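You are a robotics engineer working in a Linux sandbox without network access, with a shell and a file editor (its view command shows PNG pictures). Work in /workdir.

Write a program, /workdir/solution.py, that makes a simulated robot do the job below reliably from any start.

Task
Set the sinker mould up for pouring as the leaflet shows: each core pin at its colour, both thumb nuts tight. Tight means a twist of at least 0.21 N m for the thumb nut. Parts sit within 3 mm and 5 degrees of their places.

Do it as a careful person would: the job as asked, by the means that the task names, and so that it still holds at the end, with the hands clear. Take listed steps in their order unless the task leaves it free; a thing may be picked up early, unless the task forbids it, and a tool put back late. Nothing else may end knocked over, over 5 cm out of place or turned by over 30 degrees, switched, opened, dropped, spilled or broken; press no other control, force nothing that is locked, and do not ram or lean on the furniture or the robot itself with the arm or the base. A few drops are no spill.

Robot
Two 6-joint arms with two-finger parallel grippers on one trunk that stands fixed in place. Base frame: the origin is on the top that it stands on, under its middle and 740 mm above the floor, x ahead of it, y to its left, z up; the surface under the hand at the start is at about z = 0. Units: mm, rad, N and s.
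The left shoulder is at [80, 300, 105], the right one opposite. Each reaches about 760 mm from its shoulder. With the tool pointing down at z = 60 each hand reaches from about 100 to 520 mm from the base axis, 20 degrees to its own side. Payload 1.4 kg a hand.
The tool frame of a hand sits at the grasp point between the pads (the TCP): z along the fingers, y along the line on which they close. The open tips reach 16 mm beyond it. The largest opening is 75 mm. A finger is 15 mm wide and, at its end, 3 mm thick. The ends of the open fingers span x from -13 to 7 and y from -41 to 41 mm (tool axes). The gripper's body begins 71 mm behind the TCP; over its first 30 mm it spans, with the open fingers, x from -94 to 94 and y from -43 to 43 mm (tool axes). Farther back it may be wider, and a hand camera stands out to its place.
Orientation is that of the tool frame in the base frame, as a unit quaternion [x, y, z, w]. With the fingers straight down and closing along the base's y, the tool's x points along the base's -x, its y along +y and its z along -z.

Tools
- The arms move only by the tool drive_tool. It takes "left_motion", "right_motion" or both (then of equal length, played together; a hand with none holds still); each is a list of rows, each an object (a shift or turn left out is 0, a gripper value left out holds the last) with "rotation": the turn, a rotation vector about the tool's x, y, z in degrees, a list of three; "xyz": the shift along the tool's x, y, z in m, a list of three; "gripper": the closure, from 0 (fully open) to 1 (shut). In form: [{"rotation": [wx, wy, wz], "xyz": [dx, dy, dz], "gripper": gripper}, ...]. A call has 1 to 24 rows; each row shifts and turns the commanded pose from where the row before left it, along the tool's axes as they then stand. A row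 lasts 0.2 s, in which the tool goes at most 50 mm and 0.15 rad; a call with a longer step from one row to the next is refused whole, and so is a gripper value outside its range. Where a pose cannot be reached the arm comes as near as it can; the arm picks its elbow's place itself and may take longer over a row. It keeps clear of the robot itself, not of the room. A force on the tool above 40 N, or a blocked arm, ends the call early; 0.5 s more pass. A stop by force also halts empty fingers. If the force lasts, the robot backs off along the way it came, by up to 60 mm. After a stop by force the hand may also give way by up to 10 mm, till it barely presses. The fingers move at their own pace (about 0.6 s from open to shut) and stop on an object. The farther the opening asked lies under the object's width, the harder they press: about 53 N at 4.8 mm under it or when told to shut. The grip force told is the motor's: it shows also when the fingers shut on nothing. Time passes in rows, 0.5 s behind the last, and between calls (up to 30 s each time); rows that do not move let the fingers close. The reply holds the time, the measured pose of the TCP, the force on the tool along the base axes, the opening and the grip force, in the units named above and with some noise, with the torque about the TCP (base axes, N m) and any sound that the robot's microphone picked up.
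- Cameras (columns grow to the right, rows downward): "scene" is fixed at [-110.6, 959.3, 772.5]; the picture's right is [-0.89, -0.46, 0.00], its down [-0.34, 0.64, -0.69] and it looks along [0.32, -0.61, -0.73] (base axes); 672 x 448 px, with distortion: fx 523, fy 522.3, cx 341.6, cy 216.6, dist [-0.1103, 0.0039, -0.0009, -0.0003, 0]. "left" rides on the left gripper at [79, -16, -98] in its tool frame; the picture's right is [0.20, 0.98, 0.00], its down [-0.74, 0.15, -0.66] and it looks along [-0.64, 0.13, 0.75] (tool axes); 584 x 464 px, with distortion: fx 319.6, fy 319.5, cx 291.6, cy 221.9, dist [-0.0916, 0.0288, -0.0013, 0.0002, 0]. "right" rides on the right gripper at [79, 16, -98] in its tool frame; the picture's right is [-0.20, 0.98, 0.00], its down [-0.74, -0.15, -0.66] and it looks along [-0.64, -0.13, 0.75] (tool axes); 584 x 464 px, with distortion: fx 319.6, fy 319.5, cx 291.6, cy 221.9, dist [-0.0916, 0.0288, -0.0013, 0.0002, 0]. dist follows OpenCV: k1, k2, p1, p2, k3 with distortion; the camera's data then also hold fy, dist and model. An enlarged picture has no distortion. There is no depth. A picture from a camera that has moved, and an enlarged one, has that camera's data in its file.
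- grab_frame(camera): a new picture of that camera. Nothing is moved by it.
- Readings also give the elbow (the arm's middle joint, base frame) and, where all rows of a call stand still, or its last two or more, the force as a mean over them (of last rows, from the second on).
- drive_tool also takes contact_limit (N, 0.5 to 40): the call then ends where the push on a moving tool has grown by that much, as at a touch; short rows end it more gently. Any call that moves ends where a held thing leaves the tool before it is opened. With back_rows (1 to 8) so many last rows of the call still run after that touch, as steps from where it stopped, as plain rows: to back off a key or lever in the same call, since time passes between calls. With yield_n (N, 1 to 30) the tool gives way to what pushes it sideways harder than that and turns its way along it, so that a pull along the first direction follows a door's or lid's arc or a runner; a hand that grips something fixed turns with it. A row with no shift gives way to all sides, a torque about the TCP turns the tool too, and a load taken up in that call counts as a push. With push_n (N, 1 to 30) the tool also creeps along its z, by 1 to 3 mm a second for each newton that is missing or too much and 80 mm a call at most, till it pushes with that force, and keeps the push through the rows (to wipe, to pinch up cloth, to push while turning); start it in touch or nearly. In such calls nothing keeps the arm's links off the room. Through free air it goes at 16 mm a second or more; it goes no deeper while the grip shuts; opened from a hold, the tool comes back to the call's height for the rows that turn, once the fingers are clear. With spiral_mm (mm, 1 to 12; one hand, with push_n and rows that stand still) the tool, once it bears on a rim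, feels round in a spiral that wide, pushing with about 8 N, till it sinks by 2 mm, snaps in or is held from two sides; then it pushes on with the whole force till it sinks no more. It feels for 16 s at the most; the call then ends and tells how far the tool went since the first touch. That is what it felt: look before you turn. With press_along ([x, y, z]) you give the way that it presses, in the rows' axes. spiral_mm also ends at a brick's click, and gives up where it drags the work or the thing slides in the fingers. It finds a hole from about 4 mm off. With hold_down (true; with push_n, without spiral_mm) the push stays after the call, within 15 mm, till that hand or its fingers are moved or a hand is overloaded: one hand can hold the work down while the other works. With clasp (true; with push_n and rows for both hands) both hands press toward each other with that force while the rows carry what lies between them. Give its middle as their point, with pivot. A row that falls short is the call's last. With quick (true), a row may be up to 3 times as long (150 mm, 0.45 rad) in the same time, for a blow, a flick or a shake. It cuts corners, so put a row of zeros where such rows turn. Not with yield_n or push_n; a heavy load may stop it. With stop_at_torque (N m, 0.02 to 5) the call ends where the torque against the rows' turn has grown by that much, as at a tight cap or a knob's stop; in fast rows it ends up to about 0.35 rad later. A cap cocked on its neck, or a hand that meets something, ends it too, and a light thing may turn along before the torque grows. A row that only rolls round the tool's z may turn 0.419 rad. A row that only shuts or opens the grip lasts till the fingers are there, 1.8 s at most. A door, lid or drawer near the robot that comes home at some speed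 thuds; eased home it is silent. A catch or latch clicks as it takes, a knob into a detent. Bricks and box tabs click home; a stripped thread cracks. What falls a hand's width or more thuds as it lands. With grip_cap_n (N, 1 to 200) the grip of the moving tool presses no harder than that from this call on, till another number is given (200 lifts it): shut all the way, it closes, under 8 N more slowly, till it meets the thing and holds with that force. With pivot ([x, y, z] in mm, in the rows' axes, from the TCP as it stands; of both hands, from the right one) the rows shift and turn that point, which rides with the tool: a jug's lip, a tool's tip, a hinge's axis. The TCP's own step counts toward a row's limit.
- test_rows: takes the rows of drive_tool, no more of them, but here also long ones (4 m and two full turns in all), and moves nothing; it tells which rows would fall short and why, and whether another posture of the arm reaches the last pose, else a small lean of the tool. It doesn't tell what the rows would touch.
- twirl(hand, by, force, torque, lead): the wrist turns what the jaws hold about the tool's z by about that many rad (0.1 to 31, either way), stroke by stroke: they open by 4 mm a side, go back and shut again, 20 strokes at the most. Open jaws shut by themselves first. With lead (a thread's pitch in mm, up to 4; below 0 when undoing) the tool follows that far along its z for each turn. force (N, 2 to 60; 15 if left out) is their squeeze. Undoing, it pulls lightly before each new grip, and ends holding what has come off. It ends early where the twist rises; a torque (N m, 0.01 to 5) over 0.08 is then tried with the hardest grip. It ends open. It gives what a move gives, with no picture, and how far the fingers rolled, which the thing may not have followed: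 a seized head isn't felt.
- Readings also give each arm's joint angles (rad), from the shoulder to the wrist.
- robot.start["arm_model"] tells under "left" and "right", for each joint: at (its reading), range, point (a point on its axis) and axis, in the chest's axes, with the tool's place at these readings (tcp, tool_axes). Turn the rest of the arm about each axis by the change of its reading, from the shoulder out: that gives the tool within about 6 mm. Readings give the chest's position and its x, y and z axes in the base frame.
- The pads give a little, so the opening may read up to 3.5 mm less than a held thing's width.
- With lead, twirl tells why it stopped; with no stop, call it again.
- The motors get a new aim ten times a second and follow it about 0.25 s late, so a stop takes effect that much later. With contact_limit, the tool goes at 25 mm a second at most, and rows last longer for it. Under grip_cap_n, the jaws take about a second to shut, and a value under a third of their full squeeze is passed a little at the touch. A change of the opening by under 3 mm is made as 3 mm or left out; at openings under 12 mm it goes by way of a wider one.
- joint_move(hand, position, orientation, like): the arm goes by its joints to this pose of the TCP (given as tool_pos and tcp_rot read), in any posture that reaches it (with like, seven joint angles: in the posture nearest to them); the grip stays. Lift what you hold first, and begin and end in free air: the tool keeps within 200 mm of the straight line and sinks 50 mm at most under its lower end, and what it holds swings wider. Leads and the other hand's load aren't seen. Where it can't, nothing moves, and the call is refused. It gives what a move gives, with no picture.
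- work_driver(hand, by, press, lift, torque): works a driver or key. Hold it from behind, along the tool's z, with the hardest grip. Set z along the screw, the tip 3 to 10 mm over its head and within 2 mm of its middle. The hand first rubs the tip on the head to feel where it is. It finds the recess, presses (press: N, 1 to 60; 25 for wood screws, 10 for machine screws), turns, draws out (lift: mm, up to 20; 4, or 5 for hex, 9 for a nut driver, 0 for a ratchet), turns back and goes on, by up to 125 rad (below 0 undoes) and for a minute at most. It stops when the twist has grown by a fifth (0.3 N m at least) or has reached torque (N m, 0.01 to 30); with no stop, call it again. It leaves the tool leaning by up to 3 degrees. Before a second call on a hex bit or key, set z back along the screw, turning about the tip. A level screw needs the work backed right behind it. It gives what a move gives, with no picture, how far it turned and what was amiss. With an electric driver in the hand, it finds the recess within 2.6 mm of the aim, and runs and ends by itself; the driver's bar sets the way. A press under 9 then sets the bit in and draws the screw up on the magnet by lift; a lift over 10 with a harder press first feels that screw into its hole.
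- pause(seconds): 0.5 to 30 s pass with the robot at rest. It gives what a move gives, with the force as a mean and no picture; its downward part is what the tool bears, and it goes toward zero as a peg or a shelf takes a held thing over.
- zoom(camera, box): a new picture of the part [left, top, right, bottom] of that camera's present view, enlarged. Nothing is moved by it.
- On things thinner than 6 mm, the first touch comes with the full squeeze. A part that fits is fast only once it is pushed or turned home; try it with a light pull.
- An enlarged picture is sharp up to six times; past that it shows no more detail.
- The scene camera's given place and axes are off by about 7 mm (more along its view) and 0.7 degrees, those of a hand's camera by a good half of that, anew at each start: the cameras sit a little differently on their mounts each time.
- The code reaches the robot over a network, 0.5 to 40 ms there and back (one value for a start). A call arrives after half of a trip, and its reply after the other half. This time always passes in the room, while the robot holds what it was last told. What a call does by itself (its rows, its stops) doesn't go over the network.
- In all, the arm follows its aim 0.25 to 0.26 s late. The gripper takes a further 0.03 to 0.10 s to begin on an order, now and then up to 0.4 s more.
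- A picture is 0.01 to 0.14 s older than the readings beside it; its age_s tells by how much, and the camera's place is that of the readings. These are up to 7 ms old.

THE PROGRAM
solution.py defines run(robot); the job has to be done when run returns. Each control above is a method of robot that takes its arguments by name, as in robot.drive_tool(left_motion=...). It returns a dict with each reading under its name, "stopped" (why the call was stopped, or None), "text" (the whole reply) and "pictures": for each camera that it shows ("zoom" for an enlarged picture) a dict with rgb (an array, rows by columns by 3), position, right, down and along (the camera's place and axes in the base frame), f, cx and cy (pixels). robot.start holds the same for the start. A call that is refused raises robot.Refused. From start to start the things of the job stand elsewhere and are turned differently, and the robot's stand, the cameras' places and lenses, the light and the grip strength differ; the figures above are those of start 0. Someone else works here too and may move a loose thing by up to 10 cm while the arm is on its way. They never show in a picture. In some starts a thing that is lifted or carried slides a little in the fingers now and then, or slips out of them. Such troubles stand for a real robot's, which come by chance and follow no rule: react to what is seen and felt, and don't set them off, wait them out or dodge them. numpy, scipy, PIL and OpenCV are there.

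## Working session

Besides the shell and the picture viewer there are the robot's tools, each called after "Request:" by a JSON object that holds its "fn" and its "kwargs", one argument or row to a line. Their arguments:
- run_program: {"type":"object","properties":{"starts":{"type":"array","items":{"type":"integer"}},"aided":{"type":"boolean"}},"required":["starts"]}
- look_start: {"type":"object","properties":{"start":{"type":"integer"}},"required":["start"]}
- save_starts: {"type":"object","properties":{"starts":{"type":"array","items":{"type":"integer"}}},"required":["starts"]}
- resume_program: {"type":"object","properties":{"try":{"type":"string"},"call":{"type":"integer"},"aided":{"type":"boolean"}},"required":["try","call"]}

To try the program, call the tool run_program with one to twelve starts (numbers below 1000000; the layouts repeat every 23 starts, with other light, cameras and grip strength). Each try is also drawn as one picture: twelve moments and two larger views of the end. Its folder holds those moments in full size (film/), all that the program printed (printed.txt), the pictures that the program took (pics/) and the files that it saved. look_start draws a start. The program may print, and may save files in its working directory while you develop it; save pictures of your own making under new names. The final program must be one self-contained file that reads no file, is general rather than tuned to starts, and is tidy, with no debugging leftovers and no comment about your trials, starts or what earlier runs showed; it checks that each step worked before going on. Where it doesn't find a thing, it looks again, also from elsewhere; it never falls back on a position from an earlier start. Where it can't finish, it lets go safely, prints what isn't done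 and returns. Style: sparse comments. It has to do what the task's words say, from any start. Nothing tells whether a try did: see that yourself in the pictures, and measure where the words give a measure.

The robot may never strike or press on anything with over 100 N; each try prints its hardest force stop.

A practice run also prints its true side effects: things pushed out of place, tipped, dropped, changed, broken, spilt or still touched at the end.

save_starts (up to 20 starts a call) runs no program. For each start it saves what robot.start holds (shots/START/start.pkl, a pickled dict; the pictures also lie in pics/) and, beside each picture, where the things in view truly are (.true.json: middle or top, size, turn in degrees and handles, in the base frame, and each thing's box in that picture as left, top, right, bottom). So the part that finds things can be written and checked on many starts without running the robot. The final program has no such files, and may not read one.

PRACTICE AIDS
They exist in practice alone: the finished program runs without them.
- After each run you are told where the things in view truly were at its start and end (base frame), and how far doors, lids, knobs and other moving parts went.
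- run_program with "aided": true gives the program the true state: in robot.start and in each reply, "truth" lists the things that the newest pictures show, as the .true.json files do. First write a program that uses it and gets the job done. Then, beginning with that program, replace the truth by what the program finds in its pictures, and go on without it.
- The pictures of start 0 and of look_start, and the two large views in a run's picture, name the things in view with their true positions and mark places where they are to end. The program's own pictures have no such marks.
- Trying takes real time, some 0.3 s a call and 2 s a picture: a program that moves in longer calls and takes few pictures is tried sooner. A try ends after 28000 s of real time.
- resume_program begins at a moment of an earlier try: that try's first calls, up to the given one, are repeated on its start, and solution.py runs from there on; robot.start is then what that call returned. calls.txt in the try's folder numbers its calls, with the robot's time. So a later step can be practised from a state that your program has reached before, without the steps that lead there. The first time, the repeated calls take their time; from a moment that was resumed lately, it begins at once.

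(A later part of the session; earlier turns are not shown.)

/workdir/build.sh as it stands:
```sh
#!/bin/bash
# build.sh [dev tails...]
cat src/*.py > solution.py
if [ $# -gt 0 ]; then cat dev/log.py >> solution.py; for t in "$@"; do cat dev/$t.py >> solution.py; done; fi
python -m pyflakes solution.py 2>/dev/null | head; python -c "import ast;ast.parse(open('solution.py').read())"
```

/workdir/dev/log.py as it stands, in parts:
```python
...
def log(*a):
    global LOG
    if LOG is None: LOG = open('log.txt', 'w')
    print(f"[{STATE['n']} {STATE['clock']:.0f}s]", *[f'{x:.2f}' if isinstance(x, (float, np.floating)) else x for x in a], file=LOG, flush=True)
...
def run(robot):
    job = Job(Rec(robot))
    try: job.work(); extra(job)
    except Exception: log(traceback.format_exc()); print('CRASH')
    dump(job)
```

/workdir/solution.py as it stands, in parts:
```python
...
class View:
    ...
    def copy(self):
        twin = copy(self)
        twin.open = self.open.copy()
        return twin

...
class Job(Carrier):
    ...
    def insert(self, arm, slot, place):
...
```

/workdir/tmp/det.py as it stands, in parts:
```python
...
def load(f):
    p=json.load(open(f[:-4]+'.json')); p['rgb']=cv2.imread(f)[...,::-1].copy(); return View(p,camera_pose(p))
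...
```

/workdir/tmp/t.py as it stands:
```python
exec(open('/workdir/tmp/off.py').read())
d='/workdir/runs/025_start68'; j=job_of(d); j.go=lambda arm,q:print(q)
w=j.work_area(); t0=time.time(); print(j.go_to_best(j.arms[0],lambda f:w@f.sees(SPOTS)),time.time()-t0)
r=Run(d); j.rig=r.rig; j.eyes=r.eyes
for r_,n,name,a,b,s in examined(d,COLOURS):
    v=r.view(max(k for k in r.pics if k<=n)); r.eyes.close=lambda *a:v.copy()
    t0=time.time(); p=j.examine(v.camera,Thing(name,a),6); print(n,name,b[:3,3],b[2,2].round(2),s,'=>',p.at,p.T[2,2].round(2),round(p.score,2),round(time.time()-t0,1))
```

Request:
{"fn": "run_program", "kwargs": {
  "starts": [60,67,69,70,71,72,73,74,75,76,77,78]
}}

```text
start 60: the program ran to its end; ended at 8 s after 7 calls; force stops 0; side effects: none; picture: runs/026_start60/film.png
truly, at the start (base frame, mm): steel dowel middle [473.0, 153.0, 14.0], turned 68.0 degrees; steel dowel middle [431.0, 309.0, 14.0], turned 77.0 degrees; red core pin middle [150.0, 62.0, 6.0], turned 130.0 degrees; yellow core pin middle [224.0, 264.0, 14.0], turned 54.0 degrees; blue core pin middle [221.0, 166.0, 10.0], turned -57.0 degrees; mould top middle [446.0, -60.0, 8.0], turned 70.0 degrees; steel spacer middle [399.0, 80.0, 5.0], turned -20.0 degrees; steel spacer middle [487.0, -195.0, 5.0], turned 71.0 degrees; thumb nut middle [357.0, -149.0, 8.0], turned -91.0 degrees; thumb nut middle [202.0, -43.0, 8.0], turned -154.0 degrees; lime antenna middle [432.0, -290.0, 38.0], turned -90.0 degrees; balsa belly middle [352.0, -290.0, 34.0], turned -90.0 degrees; peg board middle [354.0, -290.0, 17.0], turned -90.0 degrees; white collar middle [417.0, -375.0, 5.0], turned -90.0 degrees; pin board middle [330.0, 193.0, 10.0], turned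 -90.0 degrees; orange crown middle [427.0, -445.0, 15.0], turned -90.0 degrees
truly, at the end (base frame, mm): steel dowel middle [473.0, 153.0, 14.0], turned 68.0 degrees; steel dowel middle [431.0, 309.0, 14.0], turned 77.0 degrees; red core pin middle [150.0, 62.0, 6.0], turned 130.0 degrees; yellow core pin middle [224.0, 264.0, 14.0], turned 54.0 degrees; blue core pin middle [221.0, 166.0, 10.0], turned -57.0 degrees; mould top middle [446.0, -60.0, 8.0], turned 70.0 degrees; steel spacer middle [399.0, 80.0, 5.0], turned -20.0 degrees; steel spacer middle [487.0, -195.0, 5.0], turned 71.0 degrees; thumb nut middle [357.0, -149.0, 8.0], turned -91.0 degrees; thumb nut middle [202.0, -43.0, 8.0], turned -154.0 degrees; float stem middle [272.0, -290.0, 86.0], turned -90.0 degrees; balsa belly middle [352.0, -290.0, 34.0], turned -90.0 degrees; peg board middle [354.0, -290.0, 17.0], turned -90.0 degrees; lime antenna middle [432.0, -290.0, 38.0], turned -90.0 degrees; pin board middle [330.0, 193.0, 10.0], turned -90.0 degrees; white collar middle [417.0, -375.0, 5.0], turned -90.0 degrees
CRASH

start 67: the program ran to its end; ended at 8 s after 7 calls; force stops 0; side effects: none; picture: runs/026_start67/film.png
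truly, at the start (base frame, mm): steel dowel middle [401.0, 26.0, 14.0], turned -3.0 degrees; steel dowel middle [130.0, 274.0, 14.0], turned -137.0 degrees; red core pin middle [264.0, 335.0, 14.0], turned -108.0 degrees; yellow core pin middle [277.0, 442.0, 9.0], turned 141.0 degrees; mould top middle [373.0, 164.0, 8.0], turned 87.0 degrees; steel spacer middle [160.0, 108.0, 5.0], turned -7.0 degrees; steel spacer middle [431.0, 217.0, 5.0], turned -80.0 degrees; thumb nut middle [294.0, 17.0, 8.0], turned -82.0 degrees; thumb nut middle [399.0, -19.0, 8.0], turned -127.0 degrees; orange crown middle [377.0, -295.0, 15.0], turned -90.0 degrees; white collar middle [367.0, -225.0, 5.0], turned -90.0 degrees; red sight bead middle [417.0, -380.0, 10.0], turned -90.0 degrees; pin board middle [322.0, 363.0, 10.0], turned -108.0 degrees; large brass ring middle [352.0, -375.0, 5.0], turned -90.0 degrees; lime antenna middle [382.0, -140.0, 38.0], turned -90.0 degrees; pike float leaflet middle [581.0, -265.0, 133.0], turned -90.0 degrees
truly, at the end (base frame, mm): steel dowel middle [401.0, 26.0, 14.0], turned -3.0 degrees; steel dowel middle [130.0, 274.0, 14.0], turned -137.0 degrees; red core pin middle [264.0, 335.0, 14.0], turned -108.0 degrees; yellow core pin middle [277.0, 442.0, 9.0], turned 141.0 degrees; blue core pin middle [136.0, 435.0, 6.0], turned 95.0 degrees; mould top middle [373.0, 164.0, 8.0], turned 87.0 degrees; steel spacer middle [160.0, 108.0, 5.0], turned -7.0 degrees; steel spacer middle [431.0, 217.0, 5.0], turned -80.0 degrees; thumb nut middle [294.0, 17.0, 8.0], turned -82.0 degrees; thumb nut middle [399.0, -19.0, 8.0], turned -127.0 degrees; float stem middle [222.0, -140.0, 86.0], turned -90.0 degrees; pin board middle [322.0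, 363.0, 10.0], turned -108.0 degrees; orange crown middle [377.0, -295.0, 15.0], turned -90.0 degrees; balsa belly middle [302.0, -140.0, 34.0], turned -90.0 degrees; large brass ring middle [352.0, -375.0, 5.0], turned -90.0 degrees; lime antenna middle [382.0, -140.0, 38.0], turned -90.0 degrees
CRASH

start 69: the program ran to its end; ended at 8 s after 7 calls; force stops 0; side effects: none; picture: runs/026_start69/film.png
truly, at the start (base frame, mm): steel dowel middle [99.0, 586.0, 14.0], turned -172.0 degrees; steel dowel middle [318.0, 629.0, 14.0], turned -160.0 degrees; red core pin middle [79.0, 460.0, 6.0], turned 133.0 degrees; yellow core pin middle [199.0, 674.0, 6.0], turned 85.0 degrees; blue core pin middle [273.0, 537.0, 15.0], turned -87.0 degrees; mould top middle [384.0, 224.0, 8.0], turned 81.0 degrees; steel spacer middle [340.0, 357.0, 5.0], turned 159.0 degrees; thumb nut middle [279.0, 192.0, 8.0], turned 82.0 degrees; thumb nut middle [224.0, 159.0, 8.0], turned -119.0 degrees; red sight bead middle [417.0, -180.0, 10.0], turned -90.0 degrees; large brass ring middle [352.0, -175.0, 5.0], turned -90.0 degrees; sinker mould leaflet middle [551.0, 434.0, 133.0], turned -88.0 degrees; orange crown middle [377.0, -95.0, 15.0], turned -90.0 degrees; lime antenna middle [382.0, 60.0, 38.0], turned -90.0 degrees; balsa belly middle [302.0, 60.0, 34.0], turned -90.0 degrees; pin board middle [320.0, 539.0, 10.0], turned -87.0 degrees
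truly, at the end (base frame, mm): steel dowel middle [99.0, 586.0, 14.0], turned -172.0 degrees; steel dowel middle [318.0, 629.0, 14.0], turned -160.0 degrees; red core pin middle [79.0, 460.0, 6.0], turned 133.0 degrees; yellow core pin middle [199.0, 674.0, 6.0], turned 85.0 degrees; blue core pin middle [273.0, 537.0, 15.0], turned -87.0 degrees; mould top middle [384.0, 224.0, 8.0], turned 81.0 degrees; steel spacer middle [340.0, 357.0, 5.0], turned 159.0 degrees; thumb nut middle [279.0, 192.0, 8.0], turned 82.0 degrees; thumb nut middle [224.0, 159.0, 8.0], turned -119.0 degrees; black band middle [277.0, -185.0, 5.0], turned -90.0 degrees; large brass ring middle [352.0, -175.0, 5.0], turned -90.0 degrees; float stem middle [222.0, 60.0, 86.0], turned -90.0 degrees; red sight bead middle [417.0, -180.0, 10.0], turned -90.0 degrees; balsa belly middle [302.0, 60.0, 34.0], turned -90.0 degrees; orange crown middle [377.0, -95.0, 15.0], turned -90.0 degrees; lime antenna middle [382.0, 60.0, 38.0], turned -90.0 degrees
CRASH

start 70: the program ran to its end; ended at 9 s after 7 calls; force stops 0; side effects: none; picture: runs/026_start70/film.png
truly, at the start (base frame, mm): steel dowel middle [173.0, 259.0, 14.0], turned -174.0 degrees; red core pin middle [274.0, 405.0, 14.0], turned -92.0 degrees; blue core pin middle [276.0, 449.0, 15.0], turned -92.0 degrees; mould top middle [391.0, 138.0, 8.0], turned -108.0 degrees; steel spacer middle [384.0, 307.0, 5.0], turned -158.0 degrees; steel spacer middle [156.0, 218.0, 5.0], turned 37.0 degrees; thumb nut middle [280.0, 106.0, 8.0], turned -93.0 degrees; thumb nut middle [184.0, 38.0, 8.0], turned -66.0 degrees; red sight bead middle [417.0, -280.0, 10.0], turned -90.0 degrees; large brass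 ring middle [352.0, -275.0, 5.0], turned -90.0 degrees; orange crown middle [377.0, -195.0, 15.0], turned -90.0 degrees; sinker mould leaflet middle [566.0, 265.0, 133.0], turned -90.0 degrees; pin board middle [323.0, 447.0, 10.0], turned -92.0 degrees; white collar middle [367.0, -125.0, 5.0], turned -90.0 degrees; pike float leaflet middle [581.0, -165.0, 133.0], turned -90.0 degrees; lime antenna middle [382.0, -40.0, 38.0], turned -90.0 degrees
truly, at the end (base frame, mm): steel dowel middle [173.0, 259.0, 14.0], turned -174.0 degrees; red core pin middle [274.0, 405.0, 14.0], turned -92.0 degrees; yellow core pin middle [225.0, 563.0, 6.0], turned 135.0 degrees; blue core pin middle [276.0, 449.0, 15.0], turned -92.0 degrees; mould top middle [391.0, 138.0, 8.0], turned -108.0 degrees; steel spacer middle [384.0, 307.0, 5.0], turned -158.0 degrees; steel spacer middle [156.0, 218.0, 5.0], turned 37.0 degrees; thumb nut middle [280.0, 106.0, 8.0], turned -93.0 degrees; thumb nut middle [184.0, 38.0, 8.0], turned -66.0 degrees; large brass ring middle [352.0, -275.0, 5.0], turned -90.0 degrees; orange crown middle [377.0, -195.0, 15.0], turned -90.0 degrees; red sight bead middle [417.0, -280.0, 10.0], turned -90.0 degrees; pin board middle [323.0, 447.0, 10.0], turned -92.0 degrees; float stem middle [222.0, -40.0, 86.0], turned -90.0 degrees; balsa belly middle [302.0, -40.0, 34.0], turned -90.0 degrees; sinker mould leaflet middle [566.0, 265.0, 133.0], turned -90.0 degrees
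CRASH

start 71: the program ran to its end; ended at 8 s after 7 calls; force stops 0; side effects: none; picture: runs/026_start71/film.png
truly, at the start (base frame, mm): steel dowel middle [278.0, 477.0, 5.0], turned 180.0 degrees; steel dowel middle [245.0, 620.0, 22.0], turned 94.0 degrees; red core pin middle [191.0, 453.0, 8.0], turned -146.0 degrees; yellow core pin middle [78.0, 647.0, 6.0], turned 47.0 degrees; blue core pin middle [93.0, 502.0, 6.0], turned 14.0 degrees; mould top middle [398.0, 346.0, 8.0], turned -93.0 degrees; steel spacer middle [383.0, 213.0, 5.0], turned 11.0 degrees; steel spacer middle [435.0, 156.0, 5.0], turned 113.0 degrees; thumb nut middle [225.0, 213.0, 8.0], turned -112.0 degrees; thumb nut middle [265.0, 157.0, 8.0], turned 44.0 degrees; red sight bead middle [417.0, -180.0, 10.0], turned -90.0 degrees; large brass ring middle [352.0, -175.0, 5.0], turned -90.0 degrees; sinker mould leaflet middle [573.0, 379.0, 133.0], turned -92.0 degrees; black band middle [277.0, -185.0, 5.0], turned -90.0 degrees; orange crown middle [377.0, -95.0, 15.0], turned -90.0 degrees; small steel ring middle [207.0, -170.0, 5.0], turned -90.0 degrees
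truly, at the end (base frame, mm): steel dowel middle [278.0, 477.0, 5.0], turned 180.0 degrees; steel dowel middle [245.0, 620.0, 22.0], turned 94.0 degrees; red core pin middle [191.0, 453.0, 8.0], turned -146.0 degrees; yellow core pin middle [78.0, 647.0, 6.0], turned 47.0 degrees; blue core pin middle [93.0, 502.0, 6.0], turned 14.0 degrees; mould top middle [398.0, 346.0, 8.0], turned -93.0 degrees; steel spacer middle [383.0, 213.0, 5.0], turned 11.0 degrees; steel spacer middle [435.0, 156.0, 5.0], turned 113.0 degrees; thumb nut middle [225.0, 213.0, 8.0], turned -112.0 degrees; thumb nut middle [265.0, 157.0, 8.0], turned 44.0 degrees; black band middle [277.0, -185.0, 5.0], turned -90.0 degrees; large brass ring middle [352.0, -175.0, 5.0], turned -90.0 degrees; float stem middle [222.0, 60.0, 86.0], turned -90.0 degrees; red sight bead middle [417.0, -180.0, 10.0], turned -90.0 degrees; balsa belly middle [302.0, 60.0, 34.0], turned -90.0 degrees; orange crown middle [377.0, -95.0, 15.0], turned -90.0 degrees
CRASH

start 72: the program ran to its end; ended at 8 s after 7 calls; force stops 0; side effects: none; picture: runs/026_start72/film.png
truly, at the start (base frame, mm): steel dowel middle [551.0, 277.0, 14.0], turned 30.0 degrees; steel dowel middle [394.0, 14.0, 14.0], turned -106.0 degrees; red core pin middle [270.0, 80.0, 15.0], turned -5.0 degrees; yellow core pin middle [159.0, 236.0, 6.0], turned 140.0 degrees; blue core pin middle [106.0, 0.0, 6.0], turned 178.0 degrees; mould top middle [335.0, 312.0, 8.0], turned -9.0 degrees; steel spacer middle [452.0, 12.0, 5.0], turned -78.0 degrees; steel spacer middle [492.0, 69.0, 5.0], turned -160.0 degrees; thumb nut middle [414.0, -91.0, 8.0], turned -145.0 degrees; thumb nut middle [410.0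, -214.0, 8.0], turned -32.0 degrees; lime antenna middle [432.0, -290.0, 38.0], turned -90.0 degrees; balsa belly middle [352.0, -290.0, 34.0], turned -90.0 degrees; peg board middle [354.0, -290.0, 17.0], turned -90.0 degrees; white collar middle [417.0, -375.0, 5.0], turned -90.0 degrees; float stem middle [272.0, -290.0, 86.0], turned -90.0 degrees; pin board middle [357.0, 197.0, 10.0], turned -90.0 degrees
truly, at the end (base frame, mm): steel dowel middle [551.0, 277.0, 14.0], turned 30.0 degrees; steel dowel middle [394.0, 14.0, 14.0], turned -106.0 degrees; red core pin middle [270.0, 80.0, 15.0], turned -5.0 degrees; yellow core pin middle [159.0, 236.0, 6.0], turned 140.0 degrees; blue core pin middle [106.0, 0.0, 6.0], turned 178.0 degrees; mould top middle [335.0, 312.0, 8.0], turned -9.0 degrees; steel spacer middle [452.0, 12.0, 5.0], turned -78.0 degrees; steel spacer middle [492.0, 69.0, 5.0], turned -160.0 degrees; thumb nut middle [414.0, -91.0, 8.0], turned -145.0 degrees; thumb nut middle [410.0, -214.0, 8.0], turned -32.0 degrees; float stem middle [272.0, -290.0, 86.0], turned -90.0 degrees; balsa belly middle [352.0, -290.0, 34.0], turned -90.0 degrees; peg board middle [354.0, -290.0, 17.0], turned -90.0 degrees; lime antenna middle [432.0, -290.0, 38.0], turned -90.0 degrees; pin board middle [357.0, 197.0, 10.0], turned -90.0 degrees; white collar middle [417.0, -375.0, 5.0], turned -90.0 degrees
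CRASH

start 73: the program ran to its end; ended at 8 s after 7 calls; force stops 0; side effects: none; picture: runs/026_start73/film.png
truly, at the start (base frame, mm): steel dowel middle [201.0, 448.0, 14.0], turned 30.0 degrees; steel dowel middle [448.0, 646.0, 14.0], turned 53.0 degrees; red core pin middle [173.0, 576.0, 9.0], turned -118.0 degrees; yellow core pin middle [225.0, 669.0, 6.0], turned 19.0 degrees; blue core pin middle [355.0, 634.0, 6.0], turned -81.0 degrees; mould top middle [398.0, 315.0, 8.0], turned 85.0 degrees; steel spacer middle [123.0, 477.0, 5.0], turned 74.0 degrees; steel spacer middle [170.0, 311.0, 5.0], turned 98.0 degrees; thumb nut middle [274.0, 207.0, 8.0], turned -105.0 degrees; thumb nut middle [333.0, 144.0, 8.0], turned -41.0 degrees; red sight bead middle [417.0, -180.0, 10.0], turned -90.0 degrees; large brass ring middle [352.0, -175.0, 5.0], turned -90.0 degrees; sinker mould leaflet middle [581.0, 400.0, 133.0], turned -89.0 degrees; orange crown middle [377.0, -95.0, 15.0], turned -90.0 degrees; lime antenna middle [382.0, 60.0, 38.0], turned -90.0 degrees; balsa belly middle [302.0, 60.0, 34.0], turned -90.0 degrees
truly, at the end (base frame, mm): steel dowel middle [201.0, 448.0, 14.0], turned 30.0 degrees; steel dowel middle [448.0, 646.0, 14.0], turned 53.0 degrees; red core pin middle [173.0, 576.0, 9.0], turned -118.0 degrees; yellow core pin middle [225.0, 669.0, 6.0], turned 19.0 degrees; blue core pin middle [355.0, 634.0, 6.0], turned -81.0 degrees; mould top middle [398.0, 315.0, 8.0], turned 85.0 degrees; steel spacer middle [123.0, 477.0, 5.0], turned 74.0 degrees; steel spacer middle [170.0, 311.0, 5.0], turned 98.0 degrees; thumb nut middle [274.0, 207.0, 8.0], turned -105.0 degrees; thumb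 nut middle [333.0, 144.0, 8.0], turned -41.0 degrees; black band middle [277.0, -185.0, 5.0], turned -90.0 degrees; small steel ring middle [207.0, -170.0, 5.0], turned -90.0 degrees; red sight bead middle [417.0, -180.0, 10.0], turned -90.0 degrees; float stem middle [222.0, 60.0, 86.0], turned -90.0 degrees; balsa belly middle [302.0, 60.0, 34.0], turned -90.0 degrees; orange crown middle [377.0, -95.0, 15.0], turned -90.0 degrees
CRASH

start 74: the program ran to its end; ended at 8 s after 7 calls; force stops 0; side effects: none; picture: runs/026_start74/film.png
truly, at the start (base frame, mm): steel dowel middle [163.0, 499.0, 14.0], turned -103.0 degrees; steel dowel middle [385.0, 678.0, 14.0], turned -175.0 degrees; red core pin middle [174.0, 430.0, 8.0], turned -121.0 degrees; yellow core pin middle [258.0, 600.0, 14.0], turned -2.0 degrees; blue core pin middle [113.0, 559.0, 6.0], turned -106.0 degrees; mould top middle [396.0, 366.0, 8.0], turned 79.0 degrees; steel spacer middle [400.0, 168.0, 5.0], turned 43.0 degrees; steel spacer middle [313.0, 130.0, 5.0], turned 51.0 degrees; thumb nut middle [255.0, 194.0, 8.0], turned -115.0 degrees; thumb nut middle [406.0, 219.0, 8.0], turned -114.0 degrees; red sight bead middle [417.0, -180.0, 10.0], turned -90.0 degrees; large brass ring middle [352.0, -175.0, 5.0], turned -90.0 degrees; sinker mould leaflet middle [564.0, 395.0, 133.0], turned -90.0 degrees; black band middle [277.0, -185.0, 5.0], turned -90.0 degrees; orange crown middle [377.0, -95.0, 15.0], turned -90.0 degrees; lime antenna middle [382.0, 60.0, 38.0], turned -90.0 degrees
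truly, at the end (base frame, mm): steel dowel middle [163.0, 499.0, 14.0], turned -103.0 degrees; steel dowel middle [385.0, 678.0, 14.0], turned -175.0 degrees; red core pin middle [174.0, 430.0, 8.0], turned -121.0 degrees; yellow core pin middle [258.0, 600.0, 14.0], turned -2.0 degrees; blue core pin middle [113.0, 559.0, 6.0], turned -106.0 degrees; mould top middle [396.0, 366.0, 8.0], turned 79.0 degrees; steel spacer middle [400.0, 168.0, 5.0], turned 43.0 degrees; steel spacer middle [313.0, 130.0, 5.0], turned 51.0 degrees; thumb nut middle [255.0, 194.0, 8.0], turned -115.0 degrees; thumb nut middle [406.0, 219.0, 8.0], turned -114.0 degrees; black band middle [277.0, -185.0, 5.0], turned -90.0 degrees; small steel ring middle [207.0, -170.0, 5.0], turned -90.0 degrees; red sight bead middle [417.0, -180.0, 10.0], turned -90.0 degrees; float stem middle [222.0, 60.0, 86.0], turned -90.0 degrees; orange crown middle [377.0, -95.0, 15.0], turned -90.0 degrees; balsa belly middle [302.0, 60.0, 34.0], turned -90.0 degrees
CRASH

start 75: the program ran to its end; ended at 8 s after 7 calls; force stops 0; side effects: none; picture: runs/026_start75/film.png
truly, at the start (base frame, mm): steel dowel middle [269.0, 585.0, 22.0], turned 63.0 degrees; steel dowel middle [250.0, 701.0, 14.0], turned -77.0 degrees; red core pin middle [6.0, 451.0, 6.0], turned 94.0 degrees; yellow core pin middle [38.0, 656.0, 6.0], turned 117.0 degrees; blue core pin middle [126.0, 612.0, 9.0], turned -92.0 degrees; mould top middle [334.0, 383.0, 8.0], turned -79.0 degrees; steel spacer middle [306.0, 181.0, 5.0], turned -86.0 degrees; steel spacer middle [99.0, 413.0, 5.0], turned 25.0 degrees; thumb nut middle [183.0, 241.0, 8.0], turned 147.0 degrees; thumb nut middle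 [331.0, 240.0, 8.0], turned 22.0 degrees; sinker mould leaflet middle [528.0, 416.0, 133.0], turned -92.0 degrees; red sight bead middle [367.0, -130.0, 10.0], turned -90.0 degrees; lime antenna middle [332.0, 110.0, 38.0], turned -90.0 degrees; balsa belly middle [252.0, 110.0, 34.0], turned -90.0 degrees; peg board middle [254.0, 110.0, 17.0], turned -90.0 degrees; orange crown middle [327.0, -45.0, 15.0], turned -90.0 degrees
truly, at the end (base frame, mm): steel dowel middle [269.0, 585.0, 22.0], turned 63.0 degrees; steel dowel middle [250.0, 701.0, 14.0], turned -77.0 degrees; red core pin middle [6.0, 451.0, 6.0], turned 94.0 degrees; yellow core pin middle [38.0, 656.0, 6.0], turned 117.0 degrees; blue core pin middle [126.0, 612.0, 9.0], turned -92.0 degrees; mould top middle [334.0, 383.0, 8.0], turned -79.0 degrees; steel spacer middle [306.0, 181.0, 5.0], turned -86.0 degrees; steel spacer middle [99.0, 413.0, 5.0], turned 25.0 degrees; thumb nut middle [183.0, 241.0, 8.0], turned 147.0 degrees; thumb nut middle [331.0, 240.0, 8.0], turned 22.0 degrees; float stem middle [172.0, 110.0, 86.0], turned -90.0 degrees; balsa belly middle [252.0, 110.0, 34.0], turned -90.0 degrees; lime antenna middle [332.0, 110.0, 38.0], turned -90.0 degrees; black band middle [227.0, -135.0, 5.0], turned -90.0 degrees; large brass ring middle [302.0, -125.0, 5.0], turned -90.0 degrees; peg board middle [254.0, 110.0, 17.0], turned -90.0 degrees
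CRASH

start 76: the program ran to its end; ended at 9 s after 7 calls; force stops 0; side effects: none; picture: runs/026_start76/film.png
truly, at the start (base frame, mm): steel dowel middle [234.0, 538.0, 22.0], turned -68.0 degrees; steel dowel middle [140.0, 356.0, 14.0], turned -170.0 degrees; red core pin middle [206.0, 387.0, 15.0], turned 172.0 degrees; yellow core pin middle [107.0, 643.0, 6.0], turned -12.0 degrees; blue core pin middle [167.0, 578.0, 15.0], turned -103.0 degrees; mould top middle [399.0, 358.0, 8.0], turned -92.0 degrees; steel spacer middle [288.0, 187.0, 5.0], turned -169.0 degrees; steel spacer middle [411.0, 209.0, 5.0], turned 175.0 degrees; thumb nut middle [358.0, 211.0, 8.0], turned -81.0 degrees; thumb nut middle [130.0, 209.0, 8.0], turned -5.0 degrees; red sight bead middle [417.0, -180.0, 10.0], turned -90.0 degrees; large brass ring middle [352.0, -175.0, 5.0], turned -90.0 degrees; sinker mould leaflet middle [561.0, 385.0, 133.0], turned -93.0 degrees; orange crown middle [377.0, -95.0, 15.0], turned -90.0 degrees; lime antenna middle [382.0, 60.0, 38.0], turned -90.0 degrees; balsa belly middle [302.0, 60.0, 34.0], turned -90.0 degrees
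truly, at the end (base frame, mm): steel dowel middle [234.0, 538.0, 22.0], turned -68.0 degrees; steel dowel middle [140.0, 356.0, 14.0], turned -170.0 degrees; red core pin middle [206.0, 387.0, 15.0], turned 172.0 degrees; yellow core pin middle [107.0, 643.0, 6.0], turned -12.0 degrees; blue core pin middle [167.0, 578.0, 15.0], turned -103.0 degrees; mould top middle [399.0, 358.0, 8.0], turned -92.0 degrees; steel spacer middle [288.0, 187.0, 5.0], turned -169.0 degrees; steel spacer middle [411.0, 209.0, 5.0], turned 175.0 degrees; thumb nut middle [358.0, 211.0, 8.0], turned -81.0 degrees; thumb nut middle [130.0, 209.0, 8.0], turned -5.0 degrees; black band middle [277.0, -185.0, 5.0], turned -90.0 degrees; large brass ring middle [352.0, -175.0, 5.0], turned -90.0 degrees; float stem middle [222.0, 60.0, 86.0], turned -90.0 degrees; balsa belly middle [302.0, 60.0, 34.0], turned -90.0 degrees; red sight bead middle [417.0, -180.0, 10.0], turned -90.0 degrees; orange crown middle [377.0, -95.0, 15.0], turned -90.0 degrees
CRASH

start 77: the program ran to its end; ended at 9 s after 7 calls; force stops 0; side effects: none; picture: runs/026_start77/film.png
truly, at the start (base frame, mm): steel dowel middle [222.0, 0.0, 14.0], turned -125.0 degrees; red core pin middle [222.0, 76.0, 9.0], turned 87.0 degrees; yellow core pin middle [179.0, 201.0, 6.0], turned 74.0 degrees; blue core pin middle [56.0, 105.0, 6.0], turned 84.0 degrees; mould top middle [426.0, -1.0, 8.0], turned -98.0 degrees; steel spacer middle [494.0, -124.0, 5.0], turned 115.0 degrees; steel spacer middle [132.0, -46.0, 5.0], turned 42.0 degrees; thumb nut middle [424.0, -137.0, 8.0], turned -104.0 degrees; thumb nut middle [196.0, -184.0, 8.0], turned 104.0 degrees; lime antenna middle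 [432.0, -290.0, 38.0], turned -90.0 degrees; balsa belly middle [352.0, -290.0, 34.0], turned -90.0 degrees; peg board middle [354.0, -290.0, 17.0], turned -90.0 degrees; float stem middle [272.0, -290.0, 86.0], turned -90.0 degrees; white collar middle [417.0, -375.0, 5.0], turned -90.0 degrees; pin board middle [357.0, 197.0, 10.0], turned -90.0 degrees; orange crown middle [427.0, -445.0, 15.0], turned -90.0 degrees
truly, at the end (base frame, mm): steel dowel middle [222.0, 0.0, 14.0], turned -125.0 degrees; red core pin middle [222.0, 76.0, 9.0], turned 87.0 degrees; blue core pin middle [56.0, 105.0, 6.0], turned 84.0 degrees; mould top middle [426.0, -1.0, 8.0], turned -98.0 degrees; steel spacer middle [494.0, -124.0, 5.0], turned 115.0 degrees; steel spacer middle [132.0, -46.0, 5.0], turned 42.0 degrees; thumb nut middle [424.0, -137.0, 8.0], turned -104.0 degrees; thumb nut middle [196.0, -184.0, 8.0], turned 104.0 degrees; float stem middle [272.0, -290.0, 86.0], turned -90.0 degrees; balsa belly middle [352.0, -290.0, 34.0], turned -90.0 degrees; peg board middle [354.0, -290.0, 17.0], turned -90.0 degrees; lime antenna middle [432.0, -290.0, 38.0], turned -90.0 degrees; pin board middle [357.0, 197.0, 10.0], turned -90.0 degrees; white collar middle [417.0, -375.0, 5.0], turned -90.0 degrees; orange crown middle [427.0, -445.0, 15.0], turned -90.0 degrees; small steel ring middle [257.0, -520.0, 5.0], turned -90.0 degrees
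CRASH

start 78: the program ran to its end; ended at 8 s after 7 calls; force stops 0; side effects: none; picture: runs/026_start78/film.png
truly, at the start (base frame, mm): steel dowel middle [421.0, 259.0, 14.0], turned 137.0 degrees; steel dowel middle [281.0, 468.0, 14.0], turned -148.0 degrees; red core pin middle [192.0, 260.0, 7.0], turned 115.0 degrees; yellow core pin middle [60.0, 452.0, 6.0], turned 106.0 degrees; blue core pin middle [194.0, 359.0, 9.0], turned 27.0 degrees; mould top middle [399.0, 134.0, 8.0], turned 66.0 degrees; steel spacer middle [431.0, -1.0, 5.0], turned -44.0 degrees; steel spacer middle [48.0, -74.0, 5.0], turned -141.0 degrees; thumb nut middle [137.0, 84.0, 8.0], turned 129.0 degrees; thumb nut middle [239.0, -14.0, 8.0], turned -178.0 degrees; orange crown middle [377.0, -295.0, 15.0], turned -90.0 degrees; white collar middle [367.0, -225.0, 5.0], turned -90.0 degrees; red sight bead middle [417.0, -380.0, 10.0], turned -90.0 degrees; pin board middle [307.0, 347.0, 10.0], turned -90.0 degrees; large brass ring middle [352.0, -375.0, 5.0], turned -90.0 degrees; lime antenna middle [382.0, -140.0, 38.0], turned -90.0 degrees
truly, at the end (base frame, mm): steel dowel middle [421.0, 259.0, 14.0], turned 137.0 degrees; steel dowel middle [281.0, 468.0, 14.0], turned -148.0 degrees; red core pin middle [192.0, 260.0, 7.0], turned 115.0 degrees; blue core pin middle [194.0, 359.0, 9.0], turned 27.0 degrees; mould top middle [399.0, 134.0, 8.0], turned 66.0 degrees; steel spacer middle [431.0, -1.0, 5.0], turned -44.0 degrees; steel spacer middle [48.0, -74.0, 5.0], turned -141.0 degrees; thumb nut middle [137.0, 84.0, 8.0], turned 129.0 degrees; thumb nut middle [239.0, -14.0, 8.0], turned -178.0 degrees; pin board middle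 [307.0, 347.0, 10.0], turned -90.0 degrees; orange crown middle [377.0, -295.0, 15.0], turned -90.0 degrees; large brass ring middle [352.0, -375.0, 5.0], turned -90.0 degrees; white collar middle [367.0, -225.0, 5.0], turned -90.0 degrees; lime antenna middle [382.0, -140.0, 38.0], turned -90.0 degrees; peg board middle [304.0, -140.0, 17.0], turned -90.0 degrees; red sight bead middle [417.0, -380.0, 10.0], turned -90.0 degrees
CRASH
```

```bash
cd /workdir; tail -22 runs/026_start60/log.txt | cut -c1-200; cat dev/log.py
```

```text
  File "solution.py", line 2565, in run
    try: job.work(); extra(job)
         ~~~~~~~~^^
  File "solution.py", line 2452, in work
    self.survey()
    ~~~~~~~~~~~^^
  File "solution.py", line 2507, in new
    try: r = old(self, *a, **k)
             ~~~^^^^^^^^^^^^^^^
  File "solution.py", line 2135, in survey
    self.find_mould()
    ~~~~~~~~~~~~~~~^^
  File "solution.py", line 1484, in find_mould
    view = self.eyes.close(camera, apply(found.T, MOULD_SPAN), 50)
  File "solution.py", line 1348, in close
    finder = self.finder(camera)
  File "solution.py", line 1338, in finder
    return self.view(camera, self.lenses[camera], q)
           ~~~~~~~~~^^^^^^^^^^^^^^^^^^^^^^^^^^^^^^^^
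TypeError: take() takes 3 positional arguments but 4 were given

[7 8s] real 14.69 cpu 4.18


# ================================================================ development only
import pickle, time, traceback, functools
np.set_printoptions(precision=2, suppress=True, linewidth=200)
LOG = None; T0 = time.time(); CALLS = []; PICS = []; TRUTH = {}; STATE = {'clock': 0, 'n': 0}
def log(*a):
    global LOG
    if LOG is None: LOG = open('log.txt', 'w')
    print(f"[{STATE['n']} {STATE['clock']:.0f}s]", *[f'{x:.2f}' if isinstance(x, (float, np.floating)) else x for x in a], file=LOG, flush=True)
class Rec:
    def __init__(s, robot): s.r = robot; s.start = robot.start; s.Refused = robot.Refused
    def __getattr__(s, name):
        def f(**k):
            STATE['n'] += 1
            if name == 'test_rows':
                r = s.r.test_rows(**k)
                if 'every row' not in r['text']: log('TEST_ROWS', r['text'][:200])
                return r
            try: r = getattr(s.r, name)(**k)
            except s.Refused as e:
                log('REFUSED', name, str(e)[:300]); raise
            STATE['clock'] = r.get('clock', STATE['clock']); STATE['last'] = r
            odd = [l for l in r.get('text', '').split('\n') if 'sound' in l.lower() or 'heard' in l.lower()]
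            if odd: log('SOUND', odd)
            if r.get('stopped'): log('STOPPED', name, r['stopped'])
            CALLS.append((STATE['n'], name, k, {a: b for a, b in r.items() if a != 'pictures'}))
            return r
        return f
_take = Eyes.view
def take(self, camera, picture):
    v = _take(self, camera, picture); v.n = STATE['n']
    if picture is self.lenses[camera]: return v
    PICS.append(dict(n=v.n, camera=camera, T=v.T.copy(), wood=v.wood, q={a.name: a.q.copy() for a in self.rig.arms.values()},
                     width={a.name: a.width for a in self.rig.arms.values()}, errors=self.rig.errors.copy()))
    return v
Eyes.view = take
def extra(job): pass
def show(t):
    return 'None' if t is None else f"{t.name}{t.at.round(1)} z{t.T[:3,2].round(2)} s{t.score:.2f}"
def after(cls, name, fn):
    old = getattr(cls, name)
    def new(self, *a, **k):
        try: r = old(self, *a, **k)
        except Trouble as e:
            log('TROUBLE in', name, e); raise
        fn(self, r, *a, **k); return r
    setattr(cls, name, new)
after(Scout, 'see_mould', lambda s, r, v, *a: log('see_mould', v.camera, *(('None',) if r is None else (r.score, between(s.mould.T, r.T) * np.repeat([1, 57.3], 3)))))
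after(Scout, 'go', lambda s, r, arm, q, *a, **k: log('go', arm.name, arm.tool()[:3, 3].round(), arm.q, 'err', between(arm.tool(q), arm.tool())[:3].round(1)))
def dump(job):
    h = np.clip(job.world.height, 0, 300) / 300 * 255
    im = cv2.resize(cv2.applyColorMap(h.astype(np.uint8), cv2.COLORMAP_TURBO), None, fx=4, fy=4, interpolation=cv2.INTER_NEAREST)
    for t in job.world.things:
        for b in t.kind.solids:
            P = (apply(t.T, hull(b))[:, :2] - GRID[0, 0, :2] + 5) * .4
            cv2.polylines(im, [cv2.convexHull(P[:, ::-1].astype(np.int32))], True, (255, 255, 255), 1)
    cv2.imwrite('map.png', im[::-1, ::-1])
    pickle.dump(dict(calls=CALLS, pics=PICS, things=[(t.name, t.T, t.score, t.placed) for t in job.world.things], height=job.world.height, bare=job.world.bare,
                     start={k: v for k, v in job.robot.start.items() if k != 'pictures'}, errors=job.rig.errors, cov=job.rig.cov, first=job.rig.first, sightings=job.rig.sightings), open('log.pkl', 'wb'))
    log('real', time.time() - T0, 'cpu', time.process_time())
DEG = np.repeat([1, 57.3], 3)
after(Scout, 'examine', lambda s, r, c, g, reach: log('examine', c, show(g), '->', show(r)))
after(Carrier, 'choose', lambda s, r, slots: log('plan', show(r[0]), r[1].at, r[2].room.arm.name, r[2].cost, 'slack', r[2].room.slack, 'grasp', np.array([r[2].grasp.along, np.degrees(r[2].grasp.tilt), r[2].grasp.play, r[2].grasp.aside]), 'z', r[2].pick[:3, 2], 'q', r[2].room.arm.joints(r[2].pick), 'stop', None if r[2].stop is None else r[2].stop[:2, 3]))
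after(Carrier, 'see_load', lambda s, r, arm, *a, **k: log('load', r.score, 'w', arm.width, arm.hold[:3, 3], arm.hold[:3, 2].round(3).tolist()))
after(Arm, 'glide', lambda s, r, T, *a, **k: log('  glide z', T[2, 3], 'miss', r, a[1:], k.get('press', ''), 'F', STATE['last'][s.name + '_wrist_force']))
after(Arm, 'press', lambda s, r, T, p, f: log('  press z', T[2, 3], 'miss', r, f, 'F', STATE['last'][s.name + '_wrist_force']))
after(Job, 'survey', lambda s, r: [log('have', show(t)) for t in s.world.things])
after(Job, 'read_marks', lambda s, r: log('marks', r))
def before(cls, name, fn):
    old = getattr(cls, name)
    def new(self, *a, **k):
        fn(self, *a, **k); return old(self, *a, **k)
    setattr(cls, name, new)
_loc = locate
def locate(*a, **k):
    STATE['seen'] = r = _loc(*a, **k); return r
_mh = Job.mould_here
def mh(s, arm):
    STATE['mould'] = r = _mh(s, arm); return r
Job.mould_here = mh
_sp = Job.see_placed
def sp(s, arm, thing, slot):
    try: return _sp(s, arm, thing, slot)
    finally: log('placed', slot.name, STATE['seen'].score, between(slot.T, inv(STATE['mould']) @ STATE['seen'].T) * DEG)
Job.see_placed = sp
before(Job, 'install', lambda s, slots: log('=====', [t.name for t in slots]))
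after(Job, 'install', lambda s, r, slots: log('DONE'))
for m in ('insert', 'tighten', 'push_home', 'put_aside'): after(Job, m, lambda *a: None)
before(Job, 'free_hands', lambda s: log('MISHAP free_hands'))
before(Job, 'lose', lambda s, t: log('LOSE', show(t)))
before(Job, 'look_for', lambda s, n: log('LOOK_FOR', n))
before(Job, 'lay_down', lambda s, arm, p: log('LAY', arm.load.name, p[:3, 3], p[:3, 2]))
before(Job, 'push_home', lambda s, arm, t, f: log('PUSH_HOME', f))
after(Job, 'turner', lambda s, r, *a: log('turner', r.name))
before(Job, 'calibrate', lambda s, arm: log('CALIBRATE', arm.name))
after(Job, 'stroke', lambda s, r, arm, arc: log('stroke', r, len(arc), 'q6', arc[0][5], arm.q[5], arc[-1][5], 'off', arm.tool()[:3, 3] - arm.tool(arc[0])[:3, 3]))
after(Arm, 'wring', lambda s, r, *a: log('  wr', s.twist, np.degrees(heading(s.tool()[:, 0])), STATE['last'][s.name + '_wrist_force'], np.degrees(s.aim - s.q)[5]))
after(Job, 'wring', lambda s, r, *a: log('wring', r))
def run(robot):
    job = Job(Rec(robot))
    try: job.work(); extra(job)
    except Exception: log(traceback.format_exc()); print('CRASH')
    dump(job)
```

```bash
cd /workdir; sed -i 's/^def take(self, camera, picture):/def take(self, camera, picture, q=None):/; s/v = _take(self, camera, picture);/v = _take(self, camera, picture, q);/' dev/log.py; ./build.sh none; cat > tmp/smoke.py <<'EOF'
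# replays the replies of an earlier try to solution.py till the calls differ
import sys,os,glob,json,pickle,cv2
d='/workdir/runs/'+sys.argv[1]; L=pickle.load(open(d+'/log.pkl','rb'))
def pic(f):
    p=json.load(open(f[:-4]+'.json')); p['rgb']=cv2.imread(f)[...,::-1].copy(); return p
fs=sorted((f for f in glob.glob(d+'/pics/*.png') if '/000_' not in f),key=lambda f:int(f.split('/')[-1].split('_')[0]))
class End(BaseException): pass
class R:
    start=dict(L['start'],pictures={c:pic(f'{d}/pics/000_{c}.png') for c in('scene','left','right')}); Refused=KeyError; calls=list(L['calls'])
    def test_rows(s,**k): return {'text':'every row'}
    def __getattr__(s,name):
        def f(**k):
            n,c,_,r=s.calls.pop(0)
            if c!=name: raise End(f'diverged at {n}: {name} for {c}')
            if c in('zoom','grab_frame'): r=dict(r,pictures={'zoom' if c=='zoom' else k['camera']:pic(fs.pop(0))})
            return r
        return f
os.chdir('/workdir/tmp'); sys.path.insert(0,'/workdir'); import solution
try: solution.run(R())
except End as e: print(e)
EOF
python tmp/smoke.py 025_start64; tail -3 tmp/log.txt | cut -c1-150
```

```text
diverged at 19: joint_move for grab_frame
[9 15s] go left [213. 128. 252.] [ 0.7  -0.39  1.67  1.48  1.64  1.56] err [-0.3 -0.8 -3. ]
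[14 23s] go right [ 213. -128.  252.] [ 0.7  -0.39  1.67  1.48  1.64  1.56] err [-0.2  0.6 -2.8]
[18 30s] TROUBLE in go the arm fell short
```

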